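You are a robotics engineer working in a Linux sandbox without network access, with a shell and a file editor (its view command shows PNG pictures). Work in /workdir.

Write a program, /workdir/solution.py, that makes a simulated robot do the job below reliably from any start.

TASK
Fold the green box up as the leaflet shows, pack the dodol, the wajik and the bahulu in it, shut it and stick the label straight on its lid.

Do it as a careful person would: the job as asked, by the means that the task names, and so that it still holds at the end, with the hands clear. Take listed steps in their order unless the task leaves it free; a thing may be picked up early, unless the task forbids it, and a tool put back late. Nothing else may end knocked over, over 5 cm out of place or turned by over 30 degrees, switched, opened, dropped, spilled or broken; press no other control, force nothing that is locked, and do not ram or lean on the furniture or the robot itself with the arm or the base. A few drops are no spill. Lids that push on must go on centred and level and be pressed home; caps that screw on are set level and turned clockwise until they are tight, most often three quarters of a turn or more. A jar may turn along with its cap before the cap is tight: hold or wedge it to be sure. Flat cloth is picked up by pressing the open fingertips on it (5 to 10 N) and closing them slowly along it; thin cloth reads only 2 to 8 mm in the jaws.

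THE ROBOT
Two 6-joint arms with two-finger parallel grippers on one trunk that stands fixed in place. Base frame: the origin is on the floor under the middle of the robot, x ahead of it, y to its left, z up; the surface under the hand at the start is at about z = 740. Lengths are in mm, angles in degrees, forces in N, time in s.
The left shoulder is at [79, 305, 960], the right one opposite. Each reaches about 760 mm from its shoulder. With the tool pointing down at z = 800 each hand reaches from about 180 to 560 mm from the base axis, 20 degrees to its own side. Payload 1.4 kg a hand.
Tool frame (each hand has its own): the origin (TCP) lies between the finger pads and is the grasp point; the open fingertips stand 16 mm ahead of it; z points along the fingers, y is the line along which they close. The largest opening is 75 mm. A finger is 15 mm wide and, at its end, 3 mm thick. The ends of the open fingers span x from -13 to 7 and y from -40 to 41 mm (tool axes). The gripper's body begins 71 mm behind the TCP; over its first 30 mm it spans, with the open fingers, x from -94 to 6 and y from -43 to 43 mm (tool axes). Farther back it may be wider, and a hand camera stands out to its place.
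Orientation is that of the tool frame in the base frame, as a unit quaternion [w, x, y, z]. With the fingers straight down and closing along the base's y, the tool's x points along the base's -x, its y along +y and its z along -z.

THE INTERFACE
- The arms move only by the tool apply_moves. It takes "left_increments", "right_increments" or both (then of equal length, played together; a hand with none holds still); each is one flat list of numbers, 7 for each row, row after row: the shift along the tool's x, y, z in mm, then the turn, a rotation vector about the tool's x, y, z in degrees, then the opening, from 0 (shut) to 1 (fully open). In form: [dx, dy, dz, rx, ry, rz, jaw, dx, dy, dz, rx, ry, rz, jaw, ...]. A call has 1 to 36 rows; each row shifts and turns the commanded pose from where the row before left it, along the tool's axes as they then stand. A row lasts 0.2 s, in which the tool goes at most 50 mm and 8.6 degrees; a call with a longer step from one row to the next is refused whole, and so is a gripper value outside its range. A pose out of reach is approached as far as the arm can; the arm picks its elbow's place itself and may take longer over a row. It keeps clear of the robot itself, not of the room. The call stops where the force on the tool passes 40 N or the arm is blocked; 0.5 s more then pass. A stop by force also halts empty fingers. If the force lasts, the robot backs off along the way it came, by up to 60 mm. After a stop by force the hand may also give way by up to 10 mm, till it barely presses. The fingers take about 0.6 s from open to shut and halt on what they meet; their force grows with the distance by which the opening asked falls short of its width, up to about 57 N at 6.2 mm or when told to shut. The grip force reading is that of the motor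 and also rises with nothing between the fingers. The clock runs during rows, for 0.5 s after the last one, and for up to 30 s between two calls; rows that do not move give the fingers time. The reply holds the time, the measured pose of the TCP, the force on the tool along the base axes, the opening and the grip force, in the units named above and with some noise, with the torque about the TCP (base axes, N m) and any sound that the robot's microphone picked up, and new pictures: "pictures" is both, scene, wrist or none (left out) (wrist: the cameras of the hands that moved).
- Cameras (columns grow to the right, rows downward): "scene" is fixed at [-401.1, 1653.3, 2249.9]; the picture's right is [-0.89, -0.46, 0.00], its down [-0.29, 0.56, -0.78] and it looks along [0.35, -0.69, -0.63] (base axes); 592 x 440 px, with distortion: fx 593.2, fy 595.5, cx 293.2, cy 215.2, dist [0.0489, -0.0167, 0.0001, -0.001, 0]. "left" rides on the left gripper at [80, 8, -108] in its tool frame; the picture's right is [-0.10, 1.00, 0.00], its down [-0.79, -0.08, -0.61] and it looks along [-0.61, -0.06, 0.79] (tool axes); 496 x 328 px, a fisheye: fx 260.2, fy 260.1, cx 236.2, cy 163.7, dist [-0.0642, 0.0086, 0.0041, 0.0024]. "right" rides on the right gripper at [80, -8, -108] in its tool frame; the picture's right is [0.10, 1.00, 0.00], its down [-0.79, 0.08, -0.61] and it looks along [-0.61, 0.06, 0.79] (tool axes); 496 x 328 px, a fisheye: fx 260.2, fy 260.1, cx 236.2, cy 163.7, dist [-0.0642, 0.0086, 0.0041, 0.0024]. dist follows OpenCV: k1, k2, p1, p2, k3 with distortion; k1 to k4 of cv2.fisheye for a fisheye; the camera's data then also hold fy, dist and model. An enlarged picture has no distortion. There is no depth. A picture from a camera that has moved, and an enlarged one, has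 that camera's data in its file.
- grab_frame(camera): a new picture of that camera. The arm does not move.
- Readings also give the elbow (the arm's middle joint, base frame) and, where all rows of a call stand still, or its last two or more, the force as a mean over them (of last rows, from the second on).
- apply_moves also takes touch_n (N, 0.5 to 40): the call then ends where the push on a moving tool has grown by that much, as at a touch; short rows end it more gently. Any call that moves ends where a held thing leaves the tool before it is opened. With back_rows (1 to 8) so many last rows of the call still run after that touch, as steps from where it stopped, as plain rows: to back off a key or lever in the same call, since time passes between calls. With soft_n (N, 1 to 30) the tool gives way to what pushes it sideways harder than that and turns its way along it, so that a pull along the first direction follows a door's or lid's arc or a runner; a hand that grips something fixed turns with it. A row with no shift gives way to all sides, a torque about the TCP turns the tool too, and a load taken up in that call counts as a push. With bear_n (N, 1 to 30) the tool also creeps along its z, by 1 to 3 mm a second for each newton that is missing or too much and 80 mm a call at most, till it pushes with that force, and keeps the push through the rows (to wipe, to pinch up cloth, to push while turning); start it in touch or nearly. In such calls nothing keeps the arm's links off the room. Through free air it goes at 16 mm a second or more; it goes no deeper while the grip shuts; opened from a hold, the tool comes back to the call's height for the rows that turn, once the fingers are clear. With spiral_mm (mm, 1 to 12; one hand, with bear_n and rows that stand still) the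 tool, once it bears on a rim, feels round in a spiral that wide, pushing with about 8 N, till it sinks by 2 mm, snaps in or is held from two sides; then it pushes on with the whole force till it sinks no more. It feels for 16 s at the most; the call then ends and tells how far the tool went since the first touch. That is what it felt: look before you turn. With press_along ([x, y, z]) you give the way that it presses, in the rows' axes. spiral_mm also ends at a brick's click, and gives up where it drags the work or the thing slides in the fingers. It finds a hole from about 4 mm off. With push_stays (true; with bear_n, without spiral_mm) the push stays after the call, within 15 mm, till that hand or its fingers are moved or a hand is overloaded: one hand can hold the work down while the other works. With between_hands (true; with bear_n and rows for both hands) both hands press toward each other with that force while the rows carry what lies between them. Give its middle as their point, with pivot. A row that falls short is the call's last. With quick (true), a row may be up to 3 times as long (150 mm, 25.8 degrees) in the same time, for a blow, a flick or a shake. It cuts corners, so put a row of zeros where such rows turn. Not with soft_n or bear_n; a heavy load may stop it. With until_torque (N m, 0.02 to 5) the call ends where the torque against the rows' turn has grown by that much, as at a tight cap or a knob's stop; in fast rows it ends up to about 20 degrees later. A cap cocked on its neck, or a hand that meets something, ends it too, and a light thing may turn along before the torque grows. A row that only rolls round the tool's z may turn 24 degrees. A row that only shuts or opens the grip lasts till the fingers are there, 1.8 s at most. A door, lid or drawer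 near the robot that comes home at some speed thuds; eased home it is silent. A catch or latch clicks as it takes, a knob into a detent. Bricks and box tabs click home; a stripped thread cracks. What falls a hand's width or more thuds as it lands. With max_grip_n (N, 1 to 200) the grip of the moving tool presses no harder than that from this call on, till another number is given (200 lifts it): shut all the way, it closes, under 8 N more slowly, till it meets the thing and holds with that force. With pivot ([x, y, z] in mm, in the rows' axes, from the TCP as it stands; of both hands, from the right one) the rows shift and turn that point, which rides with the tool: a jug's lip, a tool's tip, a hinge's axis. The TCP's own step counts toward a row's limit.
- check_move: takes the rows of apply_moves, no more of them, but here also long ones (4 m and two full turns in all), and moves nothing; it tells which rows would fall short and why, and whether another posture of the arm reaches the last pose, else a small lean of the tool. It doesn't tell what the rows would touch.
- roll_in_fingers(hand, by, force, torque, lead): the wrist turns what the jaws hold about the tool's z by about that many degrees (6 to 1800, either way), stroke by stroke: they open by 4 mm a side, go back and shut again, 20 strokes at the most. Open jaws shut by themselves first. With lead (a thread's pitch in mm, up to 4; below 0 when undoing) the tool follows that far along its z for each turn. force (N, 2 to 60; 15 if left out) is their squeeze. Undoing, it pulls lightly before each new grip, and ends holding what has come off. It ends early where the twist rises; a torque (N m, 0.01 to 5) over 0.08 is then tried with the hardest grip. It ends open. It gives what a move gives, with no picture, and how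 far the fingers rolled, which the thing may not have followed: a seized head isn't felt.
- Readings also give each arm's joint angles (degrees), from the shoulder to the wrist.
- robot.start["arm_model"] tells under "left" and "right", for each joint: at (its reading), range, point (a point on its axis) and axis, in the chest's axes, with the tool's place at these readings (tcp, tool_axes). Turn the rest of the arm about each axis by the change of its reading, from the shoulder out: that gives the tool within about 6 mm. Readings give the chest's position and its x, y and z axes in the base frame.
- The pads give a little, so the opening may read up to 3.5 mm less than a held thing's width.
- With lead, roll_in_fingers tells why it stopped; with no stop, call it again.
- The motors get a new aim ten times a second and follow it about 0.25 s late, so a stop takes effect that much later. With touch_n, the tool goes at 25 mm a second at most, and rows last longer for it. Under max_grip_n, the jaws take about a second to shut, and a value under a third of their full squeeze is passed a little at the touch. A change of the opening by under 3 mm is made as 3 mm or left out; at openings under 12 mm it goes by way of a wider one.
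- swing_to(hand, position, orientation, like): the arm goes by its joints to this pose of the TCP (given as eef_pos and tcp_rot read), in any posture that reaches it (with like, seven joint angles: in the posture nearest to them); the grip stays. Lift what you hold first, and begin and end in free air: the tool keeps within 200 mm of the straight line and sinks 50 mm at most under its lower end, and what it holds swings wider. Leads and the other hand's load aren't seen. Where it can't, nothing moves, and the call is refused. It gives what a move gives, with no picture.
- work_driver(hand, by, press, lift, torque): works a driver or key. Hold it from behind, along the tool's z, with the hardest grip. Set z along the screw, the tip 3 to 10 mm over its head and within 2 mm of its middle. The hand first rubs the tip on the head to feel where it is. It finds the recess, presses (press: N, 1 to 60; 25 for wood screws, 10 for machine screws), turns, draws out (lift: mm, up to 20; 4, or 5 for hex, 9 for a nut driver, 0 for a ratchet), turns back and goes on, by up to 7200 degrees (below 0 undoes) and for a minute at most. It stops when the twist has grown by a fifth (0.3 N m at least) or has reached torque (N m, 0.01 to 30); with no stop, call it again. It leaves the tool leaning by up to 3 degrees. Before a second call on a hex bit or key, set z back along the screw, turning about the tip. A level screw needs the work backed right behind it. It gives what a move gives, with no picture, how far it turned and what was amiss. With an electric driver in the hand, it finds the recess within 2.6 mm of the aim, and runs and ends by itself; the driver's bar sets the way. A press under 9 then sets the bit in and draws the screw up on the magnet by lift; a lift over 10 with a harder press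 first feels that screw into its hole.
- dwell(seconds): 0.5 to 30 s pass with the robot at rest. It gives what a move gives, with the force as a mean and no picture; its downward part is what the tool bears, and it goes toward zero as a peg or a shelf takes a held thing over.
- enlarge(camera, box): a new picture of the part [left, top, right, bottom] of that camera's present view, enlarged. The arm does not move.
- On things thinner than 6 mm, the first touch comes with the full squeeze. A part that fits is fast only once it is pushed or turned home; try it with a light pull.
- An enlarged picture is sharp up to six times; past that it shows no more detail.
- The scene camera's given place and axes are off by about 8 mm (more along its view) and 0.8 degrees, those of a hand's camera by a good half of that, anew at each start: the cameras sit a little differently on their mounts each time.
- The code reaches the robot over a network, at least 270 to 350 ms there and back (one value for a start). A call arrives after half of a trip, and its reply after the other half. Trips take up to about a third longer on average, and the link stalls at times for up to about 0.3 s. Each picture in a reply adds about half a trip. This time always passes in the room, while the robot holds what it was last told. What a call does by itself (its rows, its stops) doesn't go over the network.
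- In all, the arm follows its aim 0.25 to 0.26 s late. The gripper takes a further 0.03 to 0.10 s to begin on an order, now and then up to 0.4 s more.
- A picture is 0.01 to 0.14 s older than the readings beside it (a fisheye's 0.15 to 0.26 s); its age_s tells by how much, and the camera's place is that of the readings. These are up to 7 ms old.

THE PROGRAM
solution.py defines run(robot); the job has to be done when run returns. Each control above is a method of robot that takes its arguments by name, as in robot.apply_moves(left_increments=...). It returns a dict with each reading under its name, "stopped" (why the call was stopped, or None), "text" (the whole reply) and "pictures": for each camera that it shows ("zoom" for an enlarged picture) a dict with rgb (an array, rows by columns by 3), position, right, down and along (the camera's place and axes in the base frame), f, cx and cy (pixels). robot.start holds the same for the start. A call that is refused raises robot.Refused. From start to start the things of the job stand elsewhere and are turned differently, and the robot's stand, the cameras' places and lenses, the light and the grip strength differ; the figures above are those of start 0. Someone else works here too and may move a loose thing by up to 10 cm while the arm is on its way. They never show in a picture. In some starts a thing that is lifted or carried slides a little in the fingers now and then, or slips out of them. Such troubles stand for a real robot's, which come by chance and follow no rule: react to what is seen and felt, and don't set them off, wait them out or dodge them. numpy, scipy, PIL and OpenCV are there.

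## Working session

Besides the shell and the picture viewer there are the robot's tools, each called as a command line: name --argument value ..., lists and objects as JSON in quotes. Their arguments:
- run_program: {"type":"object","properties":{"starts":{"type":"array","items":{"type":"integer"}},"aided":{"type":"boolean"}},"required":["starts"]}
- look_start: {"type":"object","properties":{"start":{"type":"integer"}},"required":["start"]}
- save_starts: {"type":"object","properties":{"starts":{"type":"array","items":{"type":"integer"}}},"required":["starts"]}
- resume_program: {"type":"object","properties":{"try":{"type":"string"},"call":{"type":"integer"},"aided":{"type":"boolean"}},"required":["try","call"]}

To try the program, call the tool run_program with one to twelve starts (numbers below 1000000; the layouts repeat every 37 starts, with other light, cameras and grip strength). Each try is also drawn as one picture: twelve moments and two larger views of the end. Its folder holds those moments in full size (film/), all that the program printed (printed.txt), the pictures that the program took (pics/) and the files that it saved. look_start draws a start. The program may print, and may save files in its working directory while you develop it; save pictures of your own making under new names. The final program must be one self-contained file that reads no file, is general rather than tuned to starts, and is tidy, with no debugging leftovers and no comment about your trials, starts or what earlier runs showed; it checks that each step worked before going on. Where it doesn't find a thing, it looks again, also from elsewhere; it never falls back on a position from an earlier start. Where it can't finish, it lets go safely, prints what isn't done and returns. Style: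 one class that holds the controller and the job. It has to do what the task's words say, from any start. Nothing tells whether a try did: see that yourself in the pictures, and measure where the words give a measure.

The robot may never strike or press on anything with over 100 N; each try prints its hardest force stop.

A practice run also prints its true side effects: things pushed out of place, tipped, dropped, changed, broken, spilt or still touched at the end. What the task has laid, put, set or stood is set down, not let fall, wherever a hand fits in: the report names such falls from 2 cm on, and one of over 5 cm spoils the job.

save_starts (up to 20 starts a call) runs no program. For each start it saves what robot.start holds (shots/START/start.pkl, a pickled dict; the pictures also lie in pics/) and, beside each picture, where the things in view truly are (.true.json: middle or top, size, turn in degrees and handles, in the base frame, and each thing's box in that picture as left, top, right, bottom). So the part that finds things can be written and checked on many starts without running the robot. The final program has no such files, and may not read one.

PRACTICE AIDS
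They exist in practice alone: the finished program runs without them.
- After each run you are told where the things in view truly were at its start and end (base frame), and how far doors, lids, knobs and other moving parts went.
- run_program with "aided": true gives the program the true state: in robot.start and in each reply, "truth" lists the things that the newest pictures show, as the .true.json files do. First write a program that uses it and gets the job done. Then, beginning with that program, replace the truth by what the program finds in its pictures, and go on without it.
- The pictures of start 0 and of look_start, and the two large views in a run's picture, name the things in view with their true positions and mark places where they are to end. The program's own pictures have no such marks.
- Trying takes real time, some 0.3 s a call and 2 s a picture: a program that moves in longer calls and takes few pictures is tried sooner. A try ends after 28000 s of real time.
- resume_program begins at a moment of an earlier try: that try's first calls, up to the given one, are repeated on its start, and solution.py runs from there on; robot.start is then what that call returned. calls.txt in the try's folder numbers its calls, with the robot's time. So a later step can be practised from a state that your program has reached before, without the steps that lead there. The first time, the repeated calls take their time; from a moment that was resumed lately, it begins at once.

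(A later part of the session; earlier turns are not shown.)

```bash
cd /workdir; cat src/40_fold.py
```

```text
    # ---------------------------------------------------------------- folding

    @staticmethod
    def set_by(rest, angle, seconds=0):
        """Where a crease rests after it has been held at an angle."""
        slack = YIELD * np.exp(-seconds / CREEP)
        return min(rest, SET_SHARE * (angle + slack)) if angle < -slack else max(rest, SET_SHARE * (angle - slack))

    def moment(self, name, angle, rest=None):
        """The moment (N mm) that holds a crease at an angle."""
        return CREASE * self.panels[name].length * (angle - self.set_by(self.angles[name] if rest is None else rest, angle))

    def flap_angle(self, name):
        return self.angles[name] + (self.angles[name.replace("inner", "top")] if "inner" in name else 0)

    @staticmethod
    def flap_at(name, angle):
        """The crease angles that turn a flap. An inner wall turns about two creases."""
        top = angle ** 3 / 180 ** 2 / 2
        return {name: angle - top, name.replace("inner", "top"): top} if "inner" in name else {name: angle}

    def ears(self, name):
        return [child for child, panel in self.panels.items() if panel.parent == name and "ear" in child]

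    def kin(self, name):
        """The panels that fingers may touch when they take a flap."""
        return [name, self.panels[name].parent, *(ear for ear in self.ears(name) if self.angles[ear] < 20)]

    def lever_step(self, name, top):
        """One finger presses on a flat flap's crease, the other takes its edge, and the hand tips it up."""
        panel, (length, spots) = self.panels[name], FLAPS[name]
        spot, flip, lean = choices(spots, (1, -1), (0, 8, -8))
        crease, x = panel.hinge + panel.axis * spot[:, None] + Z * HALF_CARD, panel.axis * flip[:, None]
        turns = aimed(-Z * cos(lean[:, None]) + x * sin(lean[:, None]), x)
        outward = np.sign(turns[:, :, 1] @ panel.way)
        rest = max(self.flap_angle(name), 0)
        depth = length * sin(rest)

        def on(angle, along, up=0, jaw=None, share=1.0, **more):
            heel = along * (np.exp(1j * np.radians(angle)) if along > 0 else 1)
            span = length * np.exp(1j * np.radians(angle)) - heel
            jaw = jaw or np.sqrt(abs(span) ** 2 - depth ** 2)
            tilt = np.degrees(np.angle(span) - np.arcsin(depth / abs(span))) - 3
            at = np.c_[-6.3 * np.sign(lean), -outward * jaw / 2, 0 * lean]
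            goal = placed(spin(panel.axis, tilt) @ turns, crease + panel.way * heel.real + Z * (heel.imag + up), at)
            return to(goal, jaw=jaw, at=at * (1, share, 1), angles={name: angle}, **more)

        start, share = length * cos(rest) + 6.5 - OPEN, self.random.uniform(0.5, 0.75)
        lift = [on(rest + top * t, min(start + 2.5, -3) * (1 - t)) for t in np.linspace(0, 1, 7)[1:]]
        step = self.step(
            "lever " + name, self.lever, abs(lean) / 1.5, self.kin(name),
            above=[on(rest, start, 50, OPEN)], near=[on(rest, start, 9, OPEN)],
            press=[on(rest, start, 0, OPEN, 0.2, force=-3 * Z, rows=2), to(rows=2),
                   on(rest, start, 0, OPEN, share, force=-LEVER_PRESS * Z, rows=2), on(rest, start + 2.5, share=share, rows=4)],
            lift=lift, leave=[on(rest + top, -6, 0, OPEN, force=0 * Z, rows=2), on(rest + top / 2, -8, 8, OPEN), on(rest + 8, start, 60, OPEN)])
        step.phases["lift"] = [dict(way, jaw=0) for way in [dict(step.phases["press"][-1], rows=2), *lift]]
        step.seconds = 8
        step.after, step.disturbs = {name: self.set_by(rest, rest + top, step.seconds)}, self.ears(name)
        return step

    def lever(self, job):
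        self.begin(job)
        self.play(job, "near")
        self.settle(job.hand)
        self.play(job, "press", max_grip_n=200)
        self.play(job, "lift", max_grip_n=self.random.uniform(9, 12.5))
        self.wait(job.step.seconds)
        self.play(job, "leave", max_grip_n=200)

    def pinch_ways(self, name, spots, leans, angle=90.0, depth=30.0, held=False):
        """Waypoints that close a hand on a raised flap and stand it at an angle; the grip on it; the costs."""
        panel, rest = self.panels[name], self.flap_angle(name)
        length = FLAPS[name][0]
        spot, flip, lean = choices(spots, (1, -1), leans)
        x = panel.axis * flip[:, None]
        turns = aimed(-panel.way * cos(lean[:, None]) + x * sin(lean[:, None]), x)
        outward = -np.sign(turns[:, 2, 1])
        frame = self.folded(self.flap_at(name, angle))[name]

        def at_edge(a, deep, jaw, clear=0, **more):
            edge = carry(self.folded(self.flap_at(name, a))[name], panel.hinge + panel.way * length + panel.axis * spot[:, None])
            at = np.c_[-6.3 * np.sign(lean), outward * (jaw / 2 - clear), 0 * lean]
            goal = placed(frame[:3, :3] @ turns, edge - frame[:3, :3] @ panel.way * deep, at)
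            low = 2 - goal[:, 2, 3] + abs(goal[:, 2, 1]) * jaw / 2 + abs(goal[:, 2, 0]) * 6.3
            return to(goal @ shift(np.outer(np.maximum(low, 0) / goal[:, 2, 2].clip(max=-0.3), Z)), jaw=jaw,
                      angles=self.flap_at(name, a), **more)

        if rest < angle - 22:
            depth = min(depth, length * sin(rest))
            stages = np.linspace(rest, angle, 2 + int((angle - rest) / 11))
            spans = depth / np.tan(np.radians(stages + 90 - angle))
            wide = min(spans[0] + 28, OPEN)
            ways = [at_edge(rest, deep, wide, 12) for deep in (-22, depth)]
            ways += [at_edge(a, depth, np.clip(span + 4, 14, wide - 8), -1.5, force=-PINCH_PRESS * Z, rows=2) for a, span in zip(stages, spans)]
        else:
            slant = depth * np.tan(np.radians(min(rest - angle, 55)))
            ways = [at_edge(rest, deep, 36 + abs(slant), 18 + max(slant, 0)) for deep in (-22, depth)]
        ways += [to(rows=2), at_edge(angle, depth, 0, rows=3), to(force=-PINCH_PRESS * Z * (not held), rows=2)]
        return ways, inv(frame) @ ways[-2]["goal"], abs(lean) / 5 + abs(angle - 90) / 8

    def pinch(self, job):
        h, thick = job.hand, 5 + 8 * ("outer" in job.step.title)
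        self.play(job, "pinch", max_grip_n=200)
        for _ in range(2):
            if self.width(h) > thick:
                self.await_jaws(h)
            if self.width(h) > thick:
                self.move({h: to(jaw=self.width(h) + 8, rows=3)})
                self.settle(h, times=1)
                self.move({h: to(jaw=0, rows=5)})
        if not 0.8 < self.width(h) < thick + 3:
            raise Snag("the flap is not in the fingers")
        planned = self.arms[job.hand].goal
        off = self.where(job.hand)[:3, 3] - planned[:3, 3]
        job.place, job.slip = shift(off * (1, 1, 0)) @ job.place, shift(planned[2, :3] * off[2])

    def letting_go(self, name, grip, angles):
        frame = self.folded(angles)[name]
        along = frame[:3, :3] @ self.panels[name].way
        return [to(frame @ grip, jaw=0, angles=angles, force=0 * Z), to(jaw=34, rows=2), to(shift(along * 55) @ frame @ grip)]

    def fold_step(self, name, peak, seconds, angle):
        """A hand pinches a raised flap and bends it over, against the table."""
        ways, grip, costs = self.pinch_ways(name, FLAPS[name][1], (0, 15, -15, 30, -30, 42, -42), angle)
        rest = self.set_by(self.flap_angle(name), peak - 15 * ("inner" in name), seconds)

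        def at(a):
            angles = self.flap_at(name, a)
            frame = self.folded(angles)[name]
            moment = self.moment(name, angles[name]) * (a > rest)
            hinge = carry(inv(grip), self.panels[name].hinge + self.panels[name].axis * (grip[:, :3, 3] @ self.panels[name].axis)[:, None, None])
            lever = (inv(frame @ grip)[:, :3, :3] @ self.panels[name].way) * -moment / PINCH_PRESS
            return to(frame @ grip, jaw=0, angles=angles, force=-PINCH_PRESS * Z, at=hinge[:, 0] + lever)

        loose = max(min(angle, rest + 35), rest)
        step = self.step(
            f"fold {name} from {angle} to {peak}", self.fold, costs, self.kin(name), above=ways[:1], pinch=ways[1:],
            over=[at(a) for a in np.linspace(angle, peak, 2 + int((peak - angle) / 14))[1:]],
            back=[at(a) for a in np.linspace(peak, loose, 2 + int((peak - loose) / 20))[1:]],
            leave=self.letting_go(name, grip, self.flap_at(name, loose)))
        step.seconds, step.after = seconds, self.flap_at(name, rest)
        step.disturbs = self.ears(name)
        return step

    def fold(self, job):
        self.begin(job)
        self.pinch(job)
        self.play(job, "over")
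        if job.step.seconds:
            self.settle(job.hand, times=1, within=4)
            self.wait(job.step.seconds)
        self.play(job, "back")
        self.play(job, "leave")

    def handles(self):
        """Grips on the standing flaps, by which the box can be slid."""
        steps, flat = [], self.angles["back"] < 70
        for name, cost in (("front", 0), *((h + " inner", 12 * flat) for h in HANDS), ("tuck", 24)):
            rest = self.flap_angle(name)
            if rest < 13 or self.folded()[self.panels[name].line[-2 - ("inner" in name)]][2, 2] < cos(12):
                continue
            extras = {56: 0, 64: 0, 76: 20, 88: 30} if rest < 30 or cost else {90: 0, 70: 0} if rest < 70 else {90: 0}
            for angle, extra in extras.items():
                ways, grip, costs = self.pinch_ways(name, FLAPS[name][1], (0, 17, -17, 32, -32), angle)
                steps.append(self.step("slide by " + name, self.slide, costs + cost + extra + 14 * (rest < 30), self.kin(name),
                                       above=ways[:1], pinch=ways[1:], leave=self.letting_go(name, grip, self.flap_at(name, angle))))
                steps[-1].after = self.flap_at(name, self.set_by(rest, angle, 6))
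                if 32 < self.angles["back"] < 66:
                    steps[-1].after["back"] = min(self.angles["back"], 45)
                steps[-1].disturbs = ["back"] if 32 < self.angles["back"] < 86 else []
        return steps + [self.wall_handle(side) for side in HANDS if self.flap_angle(side + " inner") > 170]

    def wall_handle(self, side, press=PINCH_PRESS):
        y, flip, lean = choices((0, -14, -28), (1, -1), (0, 17, -17, 32, -32))
        x = Y * flip[:, None]
        goals = pose(aimed(-Z * cos(lean[:, None]) + x * sin(lean[:, None]), x), np.c_[0 * y - 95 * SIDE[side], y, 0 * y + 42])
        return self.step(f"slide by {side} outer", self.slide, abs(lean) / 5 + abs(y) / 12, self.side_wall(side),
                         above=[to(shift(0, 0, 48) @ goals, jaw=36)],
                         pinch=[to(goals, force=-press * Z * (press > PINCH_PRESS)), to(rows=2), to(jaw=0, rows=3), to(force=-press * Z, rows=2)],
                         leave=[to(force=0 * Z), to(jaw=34, rows=2), to(shift(0, 0, 55) @ goals)])

    def steadied(self, step, side):
        """Has the other hand hold the box by the far side wall during a step, if that wall stands."""
        if self.flap_angle(OTHER[side] + " inner") > 165:
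            step.holders, step.hold = self.wall_handle(OTHER[side], PINCH_HOLD), PINCH_HOLD
        return step

    def side_wall(self, side):
        return [name for name in self.panels if side in name and "wing" not in name]

    def against(self, name, angles, turns, points):
        """Poses in which shut fingers lie against the outer face of a panel, and how far they had to give way."""
        panel, frame = self.panels[name], self.folded(angles)[name]
        goals = pose(turns, carry(frame, points))
        balls, radii = carry(inv(frame) @ goals, self.fingers[:, :3]), self.fingers[:, 3]
        inside = (balls[..., :2] @ panel.normals.T < panel.limits + radii[:, None]).all(-1)
        depth = np.where(inside, balls[..., 2] + radii, 0).max(-1)
        goals = shift(-frame[:3, 2] * depth[:, None]) @ goals
        goals[:, 2, 3] = np.maximum(goals[:, 2, 3], 8)
        return goals, depth

    def push_step(self, name, peak, seconds):
        """Shut fingers push a standing flap over, while the other hand holds the box."""
        panel, rest = self.panels[name], self.angles[name]
        if "ear" in name:
            radius, spots = 40, (82 * np.sign(panel.outline[0, 1]) * panel.axis[1],)
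        else:
            radius, spots = FLAPS[name][0] - 16, FLAPS[name][1]
        turns, tilts = uprights((14, 28, 40, 50))
        k, spot, follow = choices(range(len(turns)), spots, (0, 0.4, 0.8) if "ear" in name else (0,))
        axis = self.folded()[name][:3, :3] @ panel.axis
        points = (panel.hinge + panel.way * radius + panel.axis * spot[:, None]) * (1, 1, 0)
        after = self.set_by(rest, peak, seconds)
        depths = []

        def at(a, clear=0, up=0, share=None):
            along = (panel.parent == "back" and share is None and not clear) * (90 - self.angles["back"] if name == "lid" else 6 * cos(a))
            angles = {name: a, "back": self.angles["back"] + along}
            goals, depth = self.against(name, angles, spin(axis, follow * (a - peak)) @ turns[k], points)
            normal = self.folded(angles)[name][:3, 2]
            depths.append(depth)
            force = self.moment(name, a) if share is None else self.moment(name, peak) * share
            return to(shift(-unit(normal * (1, 1, 0.01)) * clear) @ goals @ shift(0, 0, -up), jaw=0, angles=angles, force=normal * force / radius)

        start, angles = [at(rest, 18, 55), at(rest, 14)], np.linspace(rest, peak, 10)
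        over = [at(a) for a in angles]
        step = self.step(
            "push " + name, self.push, tilts[k] / 5 + np.max(depths, 0) / 3, (name,), True, above=start[:1],
            over=start[1:] + over,
            leave=[at(after + (peak - after) * t, share=t) for t in (0.66, 0.33, 0)] + [at(after - 4, 8, share=0), at(after - 4, 8, 65, 0)])
        step.holds, step.after = dict(over=seconds), {name: after}
        step.disturbs = [panel.parent, name.split()[0] + " wing"] if "ear" in name else ()
        return step

    def back_step(self, meet):
        """Shut fingers push the back wall over from behind. Until they meet it at an angle, the hand brushes the lid along."""
        panel, rest, peak = self.panels["back"], self.angles["back"], 144
        turns, tilts = uprights((14, 26, 38))
        k, spot = choices(range(len(turns)), (0, 32, -32, 60, -60, 80, -80))
        points = panel.hinge * Y + 48 * Y + X * spot[:, None]
        after, meet = self.set_by(rest, peak, WALL_TIME), max(meet, rest)

        def at(a, share):
            angles = {"back": a, "lid": max(self.angles["lid"], 4) + max(a - 115, 0) / 6}
            force = self.folded(angles)["back"][:3, 2] * self.moment("back", peak) * share / 30
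            return to(self.against("back", angles, turns[k], points)[0], jaw=0, angles=angles, force=force)

        first = at(meet, 0)["goal"]
        balls, radii = self.hand_balls("left", first, 0), self.radii[:len(self.hand)]
        behind = np.minimum(balls[..., 2] / np.tan(np.radians(rest - 3)), 168 * cos(rest - 3) + 58 * max(cos(rest - 3 + self.angles["tuck"]), 0))
< truncated lines 252-253 >
...45 * cos(rest), 45) @ clear, jaw=0, force=0 * Z)
        step = self.step(
            "push back", self.push, tilts[k] / 8 + abs(spot) / 30, ("back", "lid"), True, above=[above],
            over=[to(clear)] + [at(a, (a - 55) / (peak - 55)) for a in np.linspace(meet, peak, 5)],
            leave=[at(a, (a - after) / (peak - after)) for a in np.linspace(peak, meet, 3)[1:]]
            + [to(clear, force=0 * Z, angles={}), dict(above, angles={})])
        step.holds, step.after, step.disturbs = dict(over=WALL_TIME), {"back": after}, ["lid", *self.ears("back")]
        step.hold = 18.0
        for slabs in step.slabs:
            slabs.update({name: (frame, low - 11 * X, high + 11 * X) for name, (frame, low, high) in slabs.items() if "wing" in name})
        return step

    def push(self, job):
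        self.begin(job)
        self.hold(job)
        self.bend(job)

    def linked(self, name, grip, angles, rests, press=0.0):
        """A waypoint for a hand that holds a panel and bends the parallel creases that lead to it."""
        frames, axis = self.folded(angles), self.panels[name].axis
        rests.update({k: self.set_by(rest, angles[k]) for k, rest in rests.items()})
        hinges = np.array([carry(frames[k], self.panels[k].hinge) for k in rests])
        moments = np.array([self.moment(k, angles[k], rest) for k, rest in rests.items()])
        levers, goal = np.cross(axis, hinges[-1] - hinges), frames[name] @ grip
        force = np.linalg.solve(levers.T @ levers + 150 * np.eye(3), levers.T @ (moments - moments[-1]) - 150 * press * Z)
        point = hinges[-1] + np.cross(force, axis) * moments[-1] / max(force @ force, 4) + axis * (goal[:, :3, 3] @ axis)[:, None]
        return to(goal, jaw=0, angles=angles, force=force, at=carry(inv(goal), point[:, None])[:, 0])

    def lift_step(self, slope, peak, last):
        """A hand takes the tuck and draws lid and back wall up by it, like one taut strut.

        It first gives the lid's crease a little set, without which the lid's weight would pull the standing wall back.
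        """
        back, lid = self.angles["back"], self.angles["lid"]
        slope = max(slope, back + lid + self.angles["tuck"] - 10)
        ways, grip, costs = self.pinch_ways("tuck", (0, 28, -28, 52, -52), (0, 14, -14, 28, -28, 40, -40), slope - back - lid, 34, True)

        def at(a, pull, bow=0):
            angles = {"back": a, "lid": lid + bow + (a - back) / 11 * (pull > 1)}
            angles["tuck"] = np.interp(a + 0.6 * bow, (back, back + 45, peak), (slope, slope + 14, last)) - a - angles["lid"]
            frame = self.folded(angles)["lid"][:3, :3]
            force = (0, pull, bow / 20) if bow else (0, pull * min(a / 60, 1), self.moment("back", a) / 200 * (pull > 1) + 0.2)
            return to(self.folded(angles)["tuck"] @ grip, jaw=0, angles=angles, force=frame @ force)

        rest = self.set_by(back, peak)
        bowed = [at(back, -5, LID_BOW * t) for t in (0.25, 0.5, 0.75, 1) if back < 13]
        leave = [at(a, 1) for a in np.linspace(peak, rest + 8, 4)[1:]]
        step = self.step("lift the lid", self.bend_by_pinch, costs, ("tuck",), True, above=ways[:1], pinch=ways[1:],
                         bow=bowed, over=[at(a, 2.5) for a in np.linspace(back, peak, 10)[2:]],
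                         leave=leave + self.letting_go("tuck", grip, leave[-1]["angles"]))
        step.holds, step.after, step.disturbs = dict(bow=2, over=0) if bowed else dict(over=0), {"back": rest - 12}, ["lid", "tuck", *self.ears("back")]
        return step

    def bend_by_pinch(self, job):
        self.begin(job)
        self.hold(job)
        self.pinch(job)
        self.bend(job)

    def raise_step(self, side, slope):
        """A hand pinches an inner wall and stands its outer wall up."""
        name, outer = side + " inner", side + " outer"
        ways, grip, costs = self.pinch_ways(name, (0, 22, -22), (0, 15, -15, 28, -28, 40, -40))
        fold = self.flap_angle(name)

        def at(a, top):
            return {outer: a, **self.flap_at(name, top - a)}

        rests = {k: self.angles[k] for k in (outer, name)}
        over = [self.linked(name, grip, at(92 * t, 90 + (slope - 90) * t), rests, PINCH_PRESS) for t in np.linspace(0, 1, 8)[1:]]
        rest = self.set_by(0, 92, 4)
        step = self.step(
            "raise " + side, self.bend_by_pinch, costs + (120 - slope) / 3, (name,), True, above=ways[:1], pinch=ways[1:],
            over=over, leave=self.letting_go(name, grip, at(rest + 4, min(rest + fold, slope))))
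        step.holds, step.after = dict(over=4), {outer: rest}
        return self.steadied(step, side)

    def roll_step(self, side, lag=None):
        """One finger rolls the inner wall in and the other backs the outer wall. The hand leans along
        the wall so far that its palm then bears on the wall's top and presses the tabs home."""
        name, outer = side + " inner", side + " outer"
        panel, fold, start = self.panels[name], self.flap_angle(name), self.angles[outer]
        lean, tilt = choices((44, 48, 52), (25, 15) if fold < 85 else (32, 26))
        turns = aimed(-Z * cos(lean[:, None]) + Y * sin(lean[:, None]), -Y)
        spot = Y * (RIDGE_SPOT - turns @ PALM * Y)

        def at(a, bent, radius, jaw, share, push=0, clear=0, up=0, finger=name, **more):
            angles = {outer: a, **self.flap_at(name, bent)}
            frame = self.folded(angles)[finger]
            point = carry(frame, self.panels[finger].hinge * X + panel.way * radius + spot)
            tip = np.array([6.3, SIDE[side] * (jaw / 2 if finger == outer else -jaw / 2 - 2.7 * (a + bent < 170)), 0])
            goal = placed(spin(panel.axis, -tilt * share) @ turns, point + panel.way * clear + Z * up, tip)
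            return to(goal, jaw=jaw, angles=angles, at=tip, force=frame[:3, 2] * push, **more)

        def palm(up, jaw, down=0, **more):
            goal = placed(turns, panel.way * 95 + RIDGE_SPOT * Y + Z * (WALL + 5 + up), PALM)
            return to(goal, jaw=jaw, angles={outer: 90, **self.flap_at(name, 180), "front": 90}, at=PALM,
                      force=0.3 * Y * max(down - 10, 0) - Z * down, **more)

        if fold < 85:
            above = at(start, fold, 31, 66, 1, clear=14, up=45)
            over = [at(start, fold, 31, 66, 1, clear=14), at((start + 84) / 2, fold + 6, 32, 66, 1, 0.6),
                    at(85, max(fold + 12, 58), 35, 66, 1, 1), at(89, max(fold + 16, 74), 39, 66, 1, 1.5), at(90, 92, 43, 62, 1, 1.5)]
        else:
            above = at(start, fold, 49, OPEN, 1, clear=22, up=45, finger=outer)
            over = [at(a, fold, 49, OPEN, 1, push, clear, finger=outer) for a, push, clear in ((start, 0, 22), (start, 1, 0), (72, 1, 0), (88, 1, 0))]
        down = [at(90, bent, radius, jaw, share, push, rows=3)
                for bent, radius, jaw, share, push in ((106, 46, 54, 1, 1.5), (120, 50, 50, 0.5, 2), (135, 54, 45, 0.2, 3), (144, 57, 41, 0, 4))
                if bent > min(fold, 110)]
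        step = self.step(
            "roll " + side, self.roll, (lean - 44) / 2 + (tilt.max() - tilt) / 3, self.side_wall(side), True,
            above=[above], over=over, down=down + [to(rows=2)],
            squeeze=[at(90, 154, 54, 31, 0, 3, rows=2), at(90, 165, 50, 20, 0, 3, rows=2), palm(5, 0, 2, rows=5)],
            press=[palm(2, LOOSE, 2, rows=4), palm(0, LOOSE, 8, rows=2), palm(0, LOOSE, RIDGE_PRESS, rows=4)],
            leave=[palm(0, LOOSE, rows=4), palm(4, 30, rows=2), palm(80, 30)])
        step.palm, step.lag, step.disturbs = palm, lag, ["front", "back", side + " front ear", side + " back ear"]
        step.home = {outer: 90, side + " top": 80, name: 100, **dict.fromkeys(step.disturbs[2:], 90)}
        step.after, *step.mishaps = ({outer: a, side + " top": top, name: bent}
                                     for a, top, bent in ((51, 35, 72), (51, 10, 68), (85, 45, 87), (90, 81, 99)))
        return self.steadied(step, side)

    def roll(self, job):
        h, palm = job.hand, job.step.palm
        self.begin(job)
        self.hold(job)
        self.clicks = 0
        for phase in ("over", "down", "squeeze"):
            self.play(job, phase, max_grip_n=200)
        for _ in range(6):
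            if self.width(h) > 9.5:
                wider = max(self.width(h) + 7, 18)
                self.play(job, [palm(0, wider, 3, rows=3), palm(0, wider, 11, rows=3), palm(0, 0, 8, rows=6)])
        if 7 < self.width(h) < 14:
            self.press_tabs(job)
        if self.clicks:
            self.angles.update(job.step.home, front=88, back=88)
            self.unsure = {name: doubt for name, doubt in self.unsure.items() if name not in job.step.home}
            job.step.after = job.step.mishaps = {}
        self.play(job, "leave")
        self.end(job)

    def press_tabs(self, job):
        """Presses the wall's top down till the tabs stand on the floor and its crease has set. The fingers then close just
        so far that the tabs are over their slots, since a squeeze would bind them, and the palm presses till they click."""
        h, palm, share = job.hand, job.step.palm, 1.0

        def press(jaw, *waits):
            nonlocal share
            for seconds in waits:
                with suppress(Snag):
                    seconds or self.clicks or self.play(job, [palm(0, jaw, SHOVE * share, lag=SHOVE_LAG * share)], quick=True)
                for _ in range(3 * bool(seconds and not self.clicks)):
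                    with suppress(Snag):
                        self.play(job, [palm(0, jaw, RIDGE_PRESS * share, lag=LONGEST_LAG * share, rows=4)])
                        self.wait(seconds)
                        break
                    share = max(share - 0.08, 0.76)

        for attempt in range(9):
            jaw, light = SNUG + (0, -0.3, 0.3)[attempt % 3], (13, 9, 16)[attempt % 3]
            self.play(job, [palm(0, LOOSE, 6, rows=5)])
            press(LOOSE, *((10, 0, 6, 0, 6) if attempt % 4 == 0 else (3,)))
            self.clicks or self.play(job, [palm(0, LOOSE, light, rows=4), palm(0, jaw, light, rows=10)])
            if self.reply[h + "_gripper_force"] < 12 and self.width(h) < SNUG + 0.8:
                press(jaw, 6, 0, 5, 0, 3)
            if self.clicks or (attempt > 3 and self.width(h) > LOOSE + 2):
                return

    def flap_steps(self, name, enough, peak=0, seconds=0):
        """The steps, each with its rank, that bring a flap nearer to standing."""
        angle = self.flap_angle(name)
        if angle > enough:
            return []
        if angle < 13:
            return [(rank, self.lever_step, name, top) for rank, top in ((2, 48), (4, 38), (12, 28))]
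        if angle < 38:
            return [(rank, self.fold_step, name, top, seconds * (top == peak), start)
                    for rank, start, top in ((0, 56, peak), (0.5, 56, 95), (2, 66, peak), (2.5, 66, 100), (9, 84, 95))]
        return [(0, self.fold_step, name, peak, seconds, start) for start in (90, 72)] + [(1, self.push_step, name, peak, seconds)]

    def side_steps(self, side):
        """The steps, each with its rank, that bring a side wall on once its ears are in."""
        if self.angles[side + " outer"] > 40:
            return [(0, self.roll_step, side, LONGEST_LAG + 8), (10, self.roll_step, side)] * int(self.flap_angle(side + " inner") < 170)
        return self.flap_steps(side + " inner", 35, 112) or [(0, self.raise_step, side, slope) for slope in (120, 100)]

    def folding_steps(self):
        """The steps that can come next, each with its rank. There are none once the tray stands."""
        a, steps = self.angles, []
        flat = [side for side in HANDS if a[side + " outer"] < 20]
        if a["back"] < 13:
            steps = [step for name in ("left inner", "right inner", "tuck") for step in self.flap_steps(name, 13)]
            steps += self.flap_steps("front", 78, 142, WALL_TIME)
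        if len(flat) == 2:
            if not steps and a["back"] < 32:
                steps = [(0, self.lift_step, 56, 120, 116), (1, self.lift_step, 56, 113, 104), (3, self.lift_step, 64, 113, 104)]
            if not steps and a["back"] < 74 and max(a[ear] for ear in self.ears("back")) < 25:
                steps = [(0, self.back_step, 104), (3, self.back_step, 117)]
            if not steps and max(a[ear] for ear in self.ears("front")) < 25:
                steps = self.flap_steps("front", 76, 142, WALL_TIME)
        ears = [[f"{side} {end} ear" for end in ("back", "front") if a[f"{side} {end} ear"] < 57] for side in flat]
        steps = steps or [(rank, self.push_step, names[0], peak, 10) for names in ears if names for rank, peak in ((0, 126), (1, 112))]
        begun = [side for side in HANDS if 35 < self.flap_angle(side + " inner") < 170 and side not in flat]
        if not steps and begun and a["back"] < 72 and a["lid"] < 8 and self.failures.get("push lid", 0) < 2:
            steps = [(0, self.push_step, "lid", 30, 6)] + [(10, *step[1:]) for step in self.side_steps(begun[0])]
        steps = steps or [step for side in begun or HANDS for step in self.side_steps(side)]
        return [(rank, make(*args)) for rank, make, *args in steps]

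    def advance(self, steps, move=False):
        """Does the best of some steps that can be done. Where there is no good one, or if told to, it moves the box.

        Tells whether a step ran to its end.
        """
        ranked = sorted(((rank + 3 * self.failures.get(step.title, 0), step) for rank, step in steps), key=lambda s: s[0])

        def first(steps):
            return next(filter(None, (self.arrange(step, self.box) for step in steps if not move)), None)

        safe = self.box_room(self.box[None])[0, -2:].min() > -20
        job = (safe and first(step for rank, step in ranked if rank < 10) or self.shift_for([step for rank, step in steps if rank < 10])
               or first(step for rank, step in ranked))
        if not job:
            self.slack, self.margins = min(self.slack + 4, 32), {title: margin // 2 for title, margin in self.margins.items()}
            raise Snag("no step can be done with the box where it is")
        before, ended = dict(self.angles), not hasattr(job, "way")
        try:
            job.step.run(job)
        except Snag as snag:
            self.recover(snag)
            ended = False
            if "out of reach" in str(snag):
                self.margins[job.step.title] = self.margins.get(job.step.title, 0) + 6
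        self.inspect(job.hand, job.step.after, job.step.disturbs, job.step.mishaps)
        if hasattr(job, "way"):
            self.failures = {}
        elif all(abs(self.angles[name] - before[name]) < 3 for name in job.step.after):
            self.failures[job.step.title] = self.failures.get(job.step.title, 0) + 1
        if not hasattr(job, "way"):
            self.slack = 0
        return ended

    def fold_tray(self):
        steps = self.folding_steps()
        if steps:
            self.advance(steps)
        return not steps
```

```bash
cd /workdir; cat src/30_plan.py src/60_work.py
```

```text
    # ---------------------------------------------------------------- choosing how to do a step

    def step(self, title, run, costs, touch=(), held=False, **phases):
        """A step in the box frame. Its waypoints hold one pose for each of its variants."""
        last = dict(force=np.zeros(3), at=np.zeros(3), angles={})
        for way in sum(phases.values(), []):
            way.update({k: v for k, v in last.items() if way.get(k) is None})
            last = {k: way[k] for k in ("goal", "jaw", "force", "at", "angles")}
        ways = sum(phases.values(), [])
        ways = ways[:1] + [b for a, b in zip(ways, ways[1:]) if b["goal"] is not a["goal"] or b["jaw"] != a["jaw"]]
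        s = SimpleNamespace(title=title, run=run, phases=phases, touch=touch, held=held, holders=None, variety=2 + 4 * held,
                            after={}, disturbs=(), mishaps=(), needs=(), spots=None, hold=HOLD, held_from=0, lag=None,
                            goals=np.stack([way["goal"] for way in ways], 1),
                            slabs=[self.slabs(way["angles"]) for way in ways],
                            jaws=np.tile([float(way["jaw"]) for way in ways], (len(costs), 1)),
                            forces=np.array([way["force"] for way in ways], float),
                            at=np.stack([np.broadcast_to(way["at"], (len(costs), 3)) for way in ways], 1))
        s.gaps = {h: np.min([self.gap(self.hand_balls(h, s.goals[:, k], s.jaws[:, k]), slabs, touch)
                             for k, slabs in enumerate(s.slabs)], 0) + self.slack for h in HANDS}
        s.costs = {h: costs - np.minimum(s.gaps[h], 8) for h in HANDS}
        return s

    def holders(self, step):
        """The ways in which fingertips, shut or spread, can press the box to the table while a step is done."""
        if step.holders is None:
            spots = step.spots or [(x, y, 2 * HALF_CARD) for x in (-152, -120, -80, -45, -15, 15, 45, 80, 120, 152) for y in (-36, -16, 0, 16, 36)]
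            grips = [(0, tilt, jaw) for tilt in (0, 14, -14, 27, -27) for jaw in (45, 70)] + [(0, 0, 0)]
            grips += [(tilt * sin(way), tilt * cos(way), 0) for tilt in (14, 27, 39) for way in range(0, 360, 45)]
            spot, roll, grip = choices(range(len(spots)), range(0, 360, 30), range(len(grips)))
            places, tilts, jaws = np.array(spots)[spot], np.array(grips)[grip] * (1, 1, 0), np.array(grips)[grip, 2]
            at = np.c_[-6.3 * np.sign(tilts[:, 1].round()), 2.7 * np.sign(tilts[:, 0].round()), 0 * jaws]
            goals, on_top = placed(spin(Z, roll) @ spin(Y, 180) @ spin(tilts, -1.0), places, at), places[:, 2] > WALL
            span = abs(goals[:, :2, 1]) * jaws[:, None] / 2
            left, right = (86 if any(h + " outer" in slabs for slabs in step.slabs) else 155 for h in HANDS)
            good = ((places[:, :2] - span > (-left, -47)) & (places[:, :2] + span < (right, 47))).all(1)
            gaps = np.where(jaws == 0 if step.spots else good, 99.0, 0)
            slabs = {(name, slab[0].round().tobytes()): slab for s in step.slabs[::2] for name, slab in s.items()}
            for key in list(slabs)[::-1]:
                k = np.flatnonzero(gaps > 2)
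                balls = self.hand_balls("left", shift(Z * 12 * on_top[k, None]) @ goals[k], jaws[k])
                gaps[k] = np.minimum(gaps[k], self.gap(balls, {key: slabs[key]}) + self.slack / 2)
            good = gaps > 2
            costs = norm(tilts) / 5 * (1 + 2 * on_top) + 4 * on_top + abs(places[:, 1]) / 14 - np.minimum(gaps, 8)
            step.holders = SimpleNamespace(
                variety=8, touch=(), lag=None, goals=np.stack([shift(0, 0, 40) @ goals, goals], 1)[good],
                slabs=[step.slabs[0], slabs], jaws=np.c_[jaws, jaws][good], forces=np.array([0 * Z, -step.hold * Z]),
                at=np.stack([at, at], 1)[good], gaps=dict.fromkeys(HANDS, gaps[good]), costs=dict.fromkeys(HANDS, costs[good]))
        return step.holders

    def variants(self, step, h, place, margin, count, bias=None):
        """Some of the variants of a step that a hand can do with the box at a place, the best first."""
        index = np.flatnonzero(step.gaps[h] > 0)
        for keys in ([0], [len(step.forces) // 2, -1], slice(None)):
            if not len(index):
                return []
            q, spare = self.motor_angles(h, place @ step.goals[index][:, keys])
            good = (spare.min(1) > 2 + margin / 2) & (abs(np.diff(q, axis=1)).max((1, 2), initial=0) < 200)
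            index, q, spare = index[good], q[good], spare[good].min(1)
        costs = step.costs[h][index] - np.minimum(spare, 10)
        ranks = costs + self.random.uniform(0, step.variety, len(costs))
        if bias is not None:
            ranks += bias[index]
        order, found = np.argsort(ranks), []
        for part in np.split(order, range(count, len(order), count))[:4]:
            if len(found) >= count / 2 or not len(part):
                break
            push = self.torques(self.arms[h], q[part], step.forces @ place[:3, :3].T, step.at[index[part]])
            body = self.body(h, q[part], step.jaws[index[part]], push)
            room = self.room(body, step.touch).min(1)
            if step.lag:
                room = np.minimum(room, step.lag - self.lag(self.arms[h], q[part], push).max(1))
            arm = carry(inv(place), body[:, :, 1, len(self.hand):])
            for k, slabs in enumerate(step.slabs):
                for frame, low, high in slabs.values():
                    room = np.minimum(room, box_distance(carry(inv(frame), arm[:, k]), low, high).min(1) - 42)
            found += [SimpleNamespace(step=step, hand=h, index=index[v], body=body[i], holder=None,
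                                      cost=costs[v] - min(room[i], 15)) for i, v in enumerate(part) if room[i] > margin]
        return sorted(found, key=lambda job: job.cost)

    def arrange(self, step, place, margin=0):
        """The best way to do a step with the box at a place, or None. One of the steps that it needs must be possible too."""
        jobs, margin = [], margin + self.margins.get(step.title, 0)
        for h in HANDS:
            found = self.variants(step, h, place, margin, 12)[:12]
            if found and step.held:
                spots = self.holders(step).goals[:, 1]
                twists = np.array([abs(np.cross(step.goals[job.index, :, :3, 3] - spots[:, None, :3, 3], drag(step.forces))[..., 2]).max(1)
                                   for job in found])
                twists = np.maximum(twists - 3 * step.holders.jaws[:, 0] + 3 * abs(spots[:, 1, 3]) * (spots[:, 2, 3] < 20), 0)
                twists = twists / 25 + 199 * (twists > TWIST)
                middle = np.mean([job.body[:, 1, len(self.fingers):len(self.hand)] for job in found], (0, 1, 2))
                away = np.minimum(norm(carry(place @ spots, (-30, 0, -130)) - middle), 260)
                holders = [holder for bias in (twists.min(0) - away / 8, -away / 4)
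                           for holder in self.variants(step.holders, OTHER[h], place, margin, 24, bias)[:24]]
                if not holders:
                    continue
                bodies = np.array([holder.body[1] for holder in holders])[:, None]
                for job, twist in zip(found, twists):
                    gaps = self.apart(job.body[step.held_from::3], bodies).min(1)
                    costs = (np.array([holder.cost + twist[holder.index] for holder in holders])
                             - np.minimum(gaps, 15) + 199 * (gaps < margin))
                    job.holder, job.cost = holders[costs.argmin()], job.cost + costs.min()
                found = [job for job in found if job.cost < 110 and self.apart(job.body[step.held_from:, None], job.holder.body[:2]).min() > margin]
            jobs += found
        if jobs and step.needs and not any(self.arrange(later, place, margin + 3) for later in step.needs):
            return None
        whim = 5 * self.failures.get(step.title, 0)
        return min(jobs, key=lambda job: job.cost + self.random.uniform(0, whim), default=None)

    def prospects(self, step, places):
        """For many places of the box, the reach that the arms have to spare for a step at best."""
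        best = np.full(len(places), -99.0)
        for h in HANDS:
            index = self.random.permutation(np.flatnonzero(step.gaps[h] > 0))[:30]
            k, v = choices(range(len(places)), index)
            spare, count = np.full(len(k), 99.0), len(step.forces)
            for key in (count * 2 // 3, 0, count // 2, count - 1):
                if len(k):
                    goals = places[k] @ step.goals[v, key]
                    trunk = box_distance(carry(goals, self.hand[-8:, :3]), *PLATE).min(-1) - 45
                    spare = np.min([spare, self.motor_angles(h, goals)[1], trunk], 0)
                    k, v, spare = k[spare > 4], v[spare > 4], spare[spare > 4]
            np.maximum.at(best, k, spare)
        return np.minimum(best, np.max([self.prospects(later, places) for later in step.needs], 0)) if step.needs else best

    # ---------------------------------------------------------------- doing a step

    def approach(self, job):
        job.place, job.slip, job.holding = self.box, np.eye(4), False
        self.reach(job.hand, self.box @ job.step.goals[job.index, 0], job.step.jaws[job.index, 0], job.body)
        self.rehearse(job)

    def rehearse(self, job, **others):
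        """Makes sure, before anything is touched, that the robot will let the hands go through with a step.

        The check is coarser than the move itself, so a step that has often been turned down is tried all the same.
        """
        title = job.step.title
        fault = self.objection({job.hand: self.ways(job, sum(job.step.phases.values(), [])), **others})
        if fault and self.vetoes.count(title) < 4:
            self.vetoes.append(title)
            self.margins[title] = self.margins.get(title, 0) + 6
            raise Snag("the step would fall short: " + fault)

    def begin(self, job):
        """Brings a hand to its step, with a last look at the box from where it is done."""
        h, planned, angles = job.hand, self.box, dict(self.angles)
        self.approach(job)
        view = self.shoot(h)
        fit = self.look(h, view=view)
        job.place = self.eye(view) @ inv(fit.eye) if fit else self.box
        if (norm(carry(job.place, self.edges.points) - carry(planned, self.edges.points)).max() > 25
                or any(abs(self.angles[name] - angles[name]) > 10 for name in job.step.after)):
            raise Snag("the box is not as it was")
        self.touched = True

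    def hold(self, job):
        """Presses the box to the table with the other hand, which may pinch a panel for that."""
        holder = job.holder
        holder.above, goal = self.box @ holder.step.goals[holder.index, :2]
        self.travel(holder.hand, holder.above, holder.step.jaws[holder.index, 0])
        press = to(goal, force=-job.step.hold * Z, at=holder.step.at[holder.index, 1], rows=2)
        if not job.step.held_from:
            self.rehearse(job, **{holder.hand: press})
        ways = [goal, to(rows=2), to(jaw=0, rows=4)] if holder.step.touch else [shift(0, 0, 7) @ goal, dict(press, force=-3 * Z)]
        self.move({holder.hand: ways + [press]}, 15, max_grip_n=200)
        job.holding = True

    @staticmethod
    def ways(job, phase):
        """The waypoints, in the base frame, of a phase of a job, or of some others in the box frame."""
        return [dict(way, goal=job.place @ way["goal"][job.index] @ job.slip, force=job.place[:3, :3] @ way["force"],
                     at=np.broadcast_to(way["at"], (len(way["goal"]), 3))[job.index])
                for way in (job.step.phases[phase] if isinstance(phase, str) else phase)]

    def play(self, job, phase, **options):
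        """Does one phase of a step, or some waypoints. The holder pushes back, and a pinching hand keeps the box from turning about it."""
        ways = self.ways(job, phase)
        plans = {job.hand: ways}
        if job.holding:
            spot = self.arms[job.holder.hand].goal[:3, 3]
            for way in ways if "pinch" in job.step.phases else ():
                way["twist"] = 0.75 * np.cross(spot - way["goal"][:3, 3], way["force"])[2]
            plans[job.holder.hand] = [to(force=-job.step.hold * Z - drag(row[1][:3]) / 2)
                                      for row in self.expand(job.hand, ways, 14)]
        self.move(plans, 14, **options)

    def bend(self, job):
        """Plays the phases that bend creases, holding where told, and lets go."""
        for phase, seconds in job.step.holds.items():
            self.play(job, phase)
            if seconds:
                self.settle(job.hand, within=2.5)
                self.wait(seconds)
        self.play(job, "leave")
        self.end(job)

    def end(self, job):
        if job.holding:
            holder = job.holder
            self.move({holder.hand: [to(force=0 * Z, rows=2), to(jaw=holder.step.jaws[holder.index, 0], rows=2), holder.above]}, 20)

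    def recover(self, snag):
        """Lets go after a step that went wrong and draws both hands back."""
        print("trying again:", snag)
        for h in sorted(HANDS, key=lambda h: -self.arms[h].goal[2, 3]):
            a, other = self.arms[h], self.stance(OTHER[h])
            with suppress(Snag):
                if not a.load:
                    self.move({h: to(force=0 * Z, jaw=max(self.width(h), 30), rows=3)}, max_grip_n=200)
                    self.resync(h)
            if a.load or (self.gap(self.stance(h)[1], self.box_slabs()) > 25 and a.goal[2, 3] > TABLE + 50):
                continue
            aside = unit((a.goal - self.arms[OTHER[h]].goal)[:3, 3] * (1, 1, 0))
            ways = np.array([a.goal @ shift(0, 0, -50), shift(0, 0, 45) @ a.goal @ shift(0, 0, -30), shift(0, 0, 60) @ a.goal,
                             shift(aside * 25 + Z * 55) @ a.goal])
            q, spare = self.motor_angles(h, ways)
            body = self.body(h, q, a.jaw)
            spare = np.min([spare, self.apart(body, other), self.room(body), 0 * spare], 0)
            with suppress(Snag):
                self.move({h: ways[spare.argmax()]}, 12)
        self.touched = True

    # ---------------------------------------------------------------- moving the box

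    def box_room(self, places):
        """What the box has to spare from each thing about it and from the table's edge, at these places.

        Where it is hemmed in, it may go closer, and may push the sweets aside.
        """
        poses = np.array(list(self.folded().values()))[self.edges.panel]
        points = (poses[:, :3, :3] @ self.edges.points[..., None])[..., 0] + poses[:, :3, 3]
        points = points[np.unique((points / 24).round(), axis=0, return_index=True)[1]]
        points = points[norm(np.maximum(abs(points[:, :2] - (0, 40)) - (70, 60), 0)) > 0].astype(np.float32)
        gaps = [box_distance(carry((inv(frame) @ places).astype(np.float32), points), *np.float32([low, high])).min(-1) - 12
                + (2 * self.slack if name in SWEETS else min(self.slack / 2, 6))
                for name, (frame, low, high) in {**self.obstacles, "plate": (np.eye(4), *PLATE)}.items()]
        floor = carry(places, np.c_[self.panels["floor"].outline, np.zeros(4)])
        weight = carry(places, points.mean(0))[..., 0]
        edge = self.table_edge - self.slack / 2
        return np.stack([*gaps, floor[..., 0].min(-1) - edge - 5, weight - edge - 80], -1)

    def slide_map(self):
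        """A grid of places for the box, how far it has to slide to each, and each one's predecessor on the way."""
        middle = np.array([0, 50 * cos(min(self.angles["back"], 90)), 0])
        x, y, yaw = *carry(self.box, middle)[:2], heading(self.box)
        axes = (x + 20 * np.arange(-((x - 200) // 20), 1 + max(540 - x, 0) // 20),
                y + 20 * np.arange(-(max(y + 180, 0) // 20), 1 + max(180 - y, 0) // 20), yaw + 8.0 * np.arange(-16, 17))
        grid = np.stack(choices(*axes), -1)
        places, start = planar(*grid.T) @ shift(-middle), norm(grid - (x, y, yaw)).argmin()
        room = np.vstack([self.box_room(part) for part in np.array_split(places, 12)])
        free = np.flatnonzero((room >= np.minimum(room[start] - 2, 0)).all(1))
        room = room[free].min(1)
        i, j = cKDTree(grid[free] / (20, 20, 8)).query_pairs(1.8, output_type="ndarray").T
        lengths = norm((grid[free[i]] - grid[free[j]]) * (1, 1, 2)) * (1 + np.clip(12 - room[i], 0, 30) / 12)
        far, before = dijkstra(coo_matrix((lengths, (i, j)), (len(free),) * 2), False, np.searchsorted(free, start), True)
        return places[free], far + 3 * np.clip(15 - room, 0, 30), before

    def slide_job(self, grips, way):
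        """The best of some grips with which a hand can take the box along a way, or along most of it."""
        jobs = []
        for job in grips:
            h = job.hand
            q, spare = self.motor_angles(h, way @ job.step.goals[job.index, -2:, None])
            body = self.body(h, q[0], 40)
            jumps = abs(np.diff(q[0], axis=0, prepend=q[0, :1])).max(1)
            ends = np.cumprod((spare[0] > 3) & (jumps < 100) & (self.room(body) > 0)) * (spare[1] > 2)
            count = np.flatnonzero(ends).max(initial=0) + 1
            if count > 1:
                jobs.append(SimpleNamespace(**{**vars(job), "body": np.concatenate([job.body, body[:count]]), "way": way[:count]}))
                if count == len(way):
                    break
        return max(jobs, key=lambda job: len(job.way), default=None)

    def shift_for(self, steps):
        """A job that slides the box to where some of these steps can be done, or toward such a place."""
        grips = sorted((job for step in self.handles() for h in HANDS for job in self.variants(step, h, self.box, 0, 30)),
                       key=lambda job: job.cost)
        if not grips:
            return None
        places, far, before = self.slide_map()
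        some = np.flatnonzero(np.isfinite(far) & (before >= 0))
        some = some[np.argsort(self.random.exponential(1, len(some)) * (far[some] + 100) ** 2)[:260]]
        if not len(some):
            return None
        spare = np.array([self.prospects(step, places[some]) for step in steps])
        aims = np.array([next(iter(step.after), step.title) for step in steps])
        worth = sum(np.where(spare[aims == aim].max(0) > 4, 120 + 4 * np.minimum(spare[aims == aim].max(0), 20), 0) for aim in set(aims))
        jobs, tries = [], 0
        for k in np.argsort(far[some] - worth):
            hopeful = [step for step, margin in zip(steps, spare[:, k]) if margin > 4]
            tries += len(hopeful)
            if any(self.arrange(step, places[some[k]], max(5 - self.slack / 4, 1)) for step in hopeful):
                path = [some[k]]
                while before[path[0]] >= 0:
                    path.insert(0, before[path[0]])
                job = self.slide_job(grips, places[path])
                if job and len(job.way) == len(path):
                    return job
                jobs += [(len(path) - 1.3 * len(job.way), job)] if job else []
            if len(jobs) > 5 or tries > 150:
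                break
        return min(jobs, key=lambda pair: pair[0])[1] if jobs else None

    def slide(self, job):
        self.begin(job)
        self.pinch(job)
        grip = job.step.phases["pinch"][-1]["goal"][job.index] @ job.slip
        self.move({job.hand: [to(place @ grip, force=-1.5 * Z) for place in job.way[1:]] + [to(rows=2)]}, 16)
        job.place = job.way[-1]
        self.box_places.append(np.r_[job.place[:2, 3], heading(job.place)])
        self.adjust()
        self.play(job, "leave")

    # ---------------------------------------------------------------- the job

    def get_bearings(self):
        """Learns the errors of both arms from the flat blank, and finds the table's edge and the things."""
        views = [self.prepare(h, self.robot.start["pictures"][h]) for h in HANDS]
        for view in views:
            self.fit_mount(view)
            self.look(view.hand, view)
        for h in HANDS:
            self.park(OTHER[h])
            views += self.calibrate(h, 9)
            colours = np.vstack([view.rgb[::6, ::6].reshape(-1, 3) for view in views if view.hand == h])
            self.arms[h].white = np.median(colours[colours.min(1) > np.percentile(colours.min(1), 60)], 0)
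        self.table_edge = self.find_table_edge(views)
        self.note_leaflet()
        for view in views:
            self.notice(view)
            if view.hand == "right" and "label" not in self.things:
                self.note_label(view)
        self.seek_label()
        for name in SWEETS:
            if name not in self.things:
                self.seek(name)
        self.note_leaflet()

    def note_leaflet(self):
        """Keeps the arms from the back of the table, where the leaflet stands, except where things are known to lie."""
        back = max(self.table_edge + 460, carry(self.box, self.edges.points)[:, 0].max())
        ys = [place[1, 3] for _, place in self.things.values() if place[0, 3] > back - 110]
        left, right = min([y - 85 for y in ys if y > 0] + [600]), max([y + 85 for y in ys if y < 0] + [-600])
        self.obstacles["leaflet"] = (planar(back, 0, 0) @ pose(spin(Y, 20)), np.array([0, right, 0]), np.array([200, left, 300]))

    def persist(self, lack, one_try, tries):
        """Repeats a stage until it finds that it is done."""
        for _ in range(tries):
            try:
                if one_try():
                    return
            except Snag as snag:
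                self.recover(snag)
                self.inspect("left", {})
        raise Snag(lack)

    def work(self):
        try:
            self.get_bearings()
            self.persist("the box is not folded", self.fold_tray, 75)
            for name in SWEETS:
                self.persist(f"the {name} is not packed", lambda: self.pack(name), 12)
            self.persist("the lid is not shut", self.shut_lid, 20)
            self.persist("the label is not on the lid", self.stick_label, 8)
            self.persist("the lid has not stayed shut", self.shut_lid, 3)
            print("done")
        except Snag as snag:
            print("not done:", snag)
        for h in HANDS:
            with suppress(Snag):
                self.arms[h].load = 0
                self.travel(h, shift(0, 0, 60) @ self.arms[h].goal, OPEN)
                self.park(h)
```

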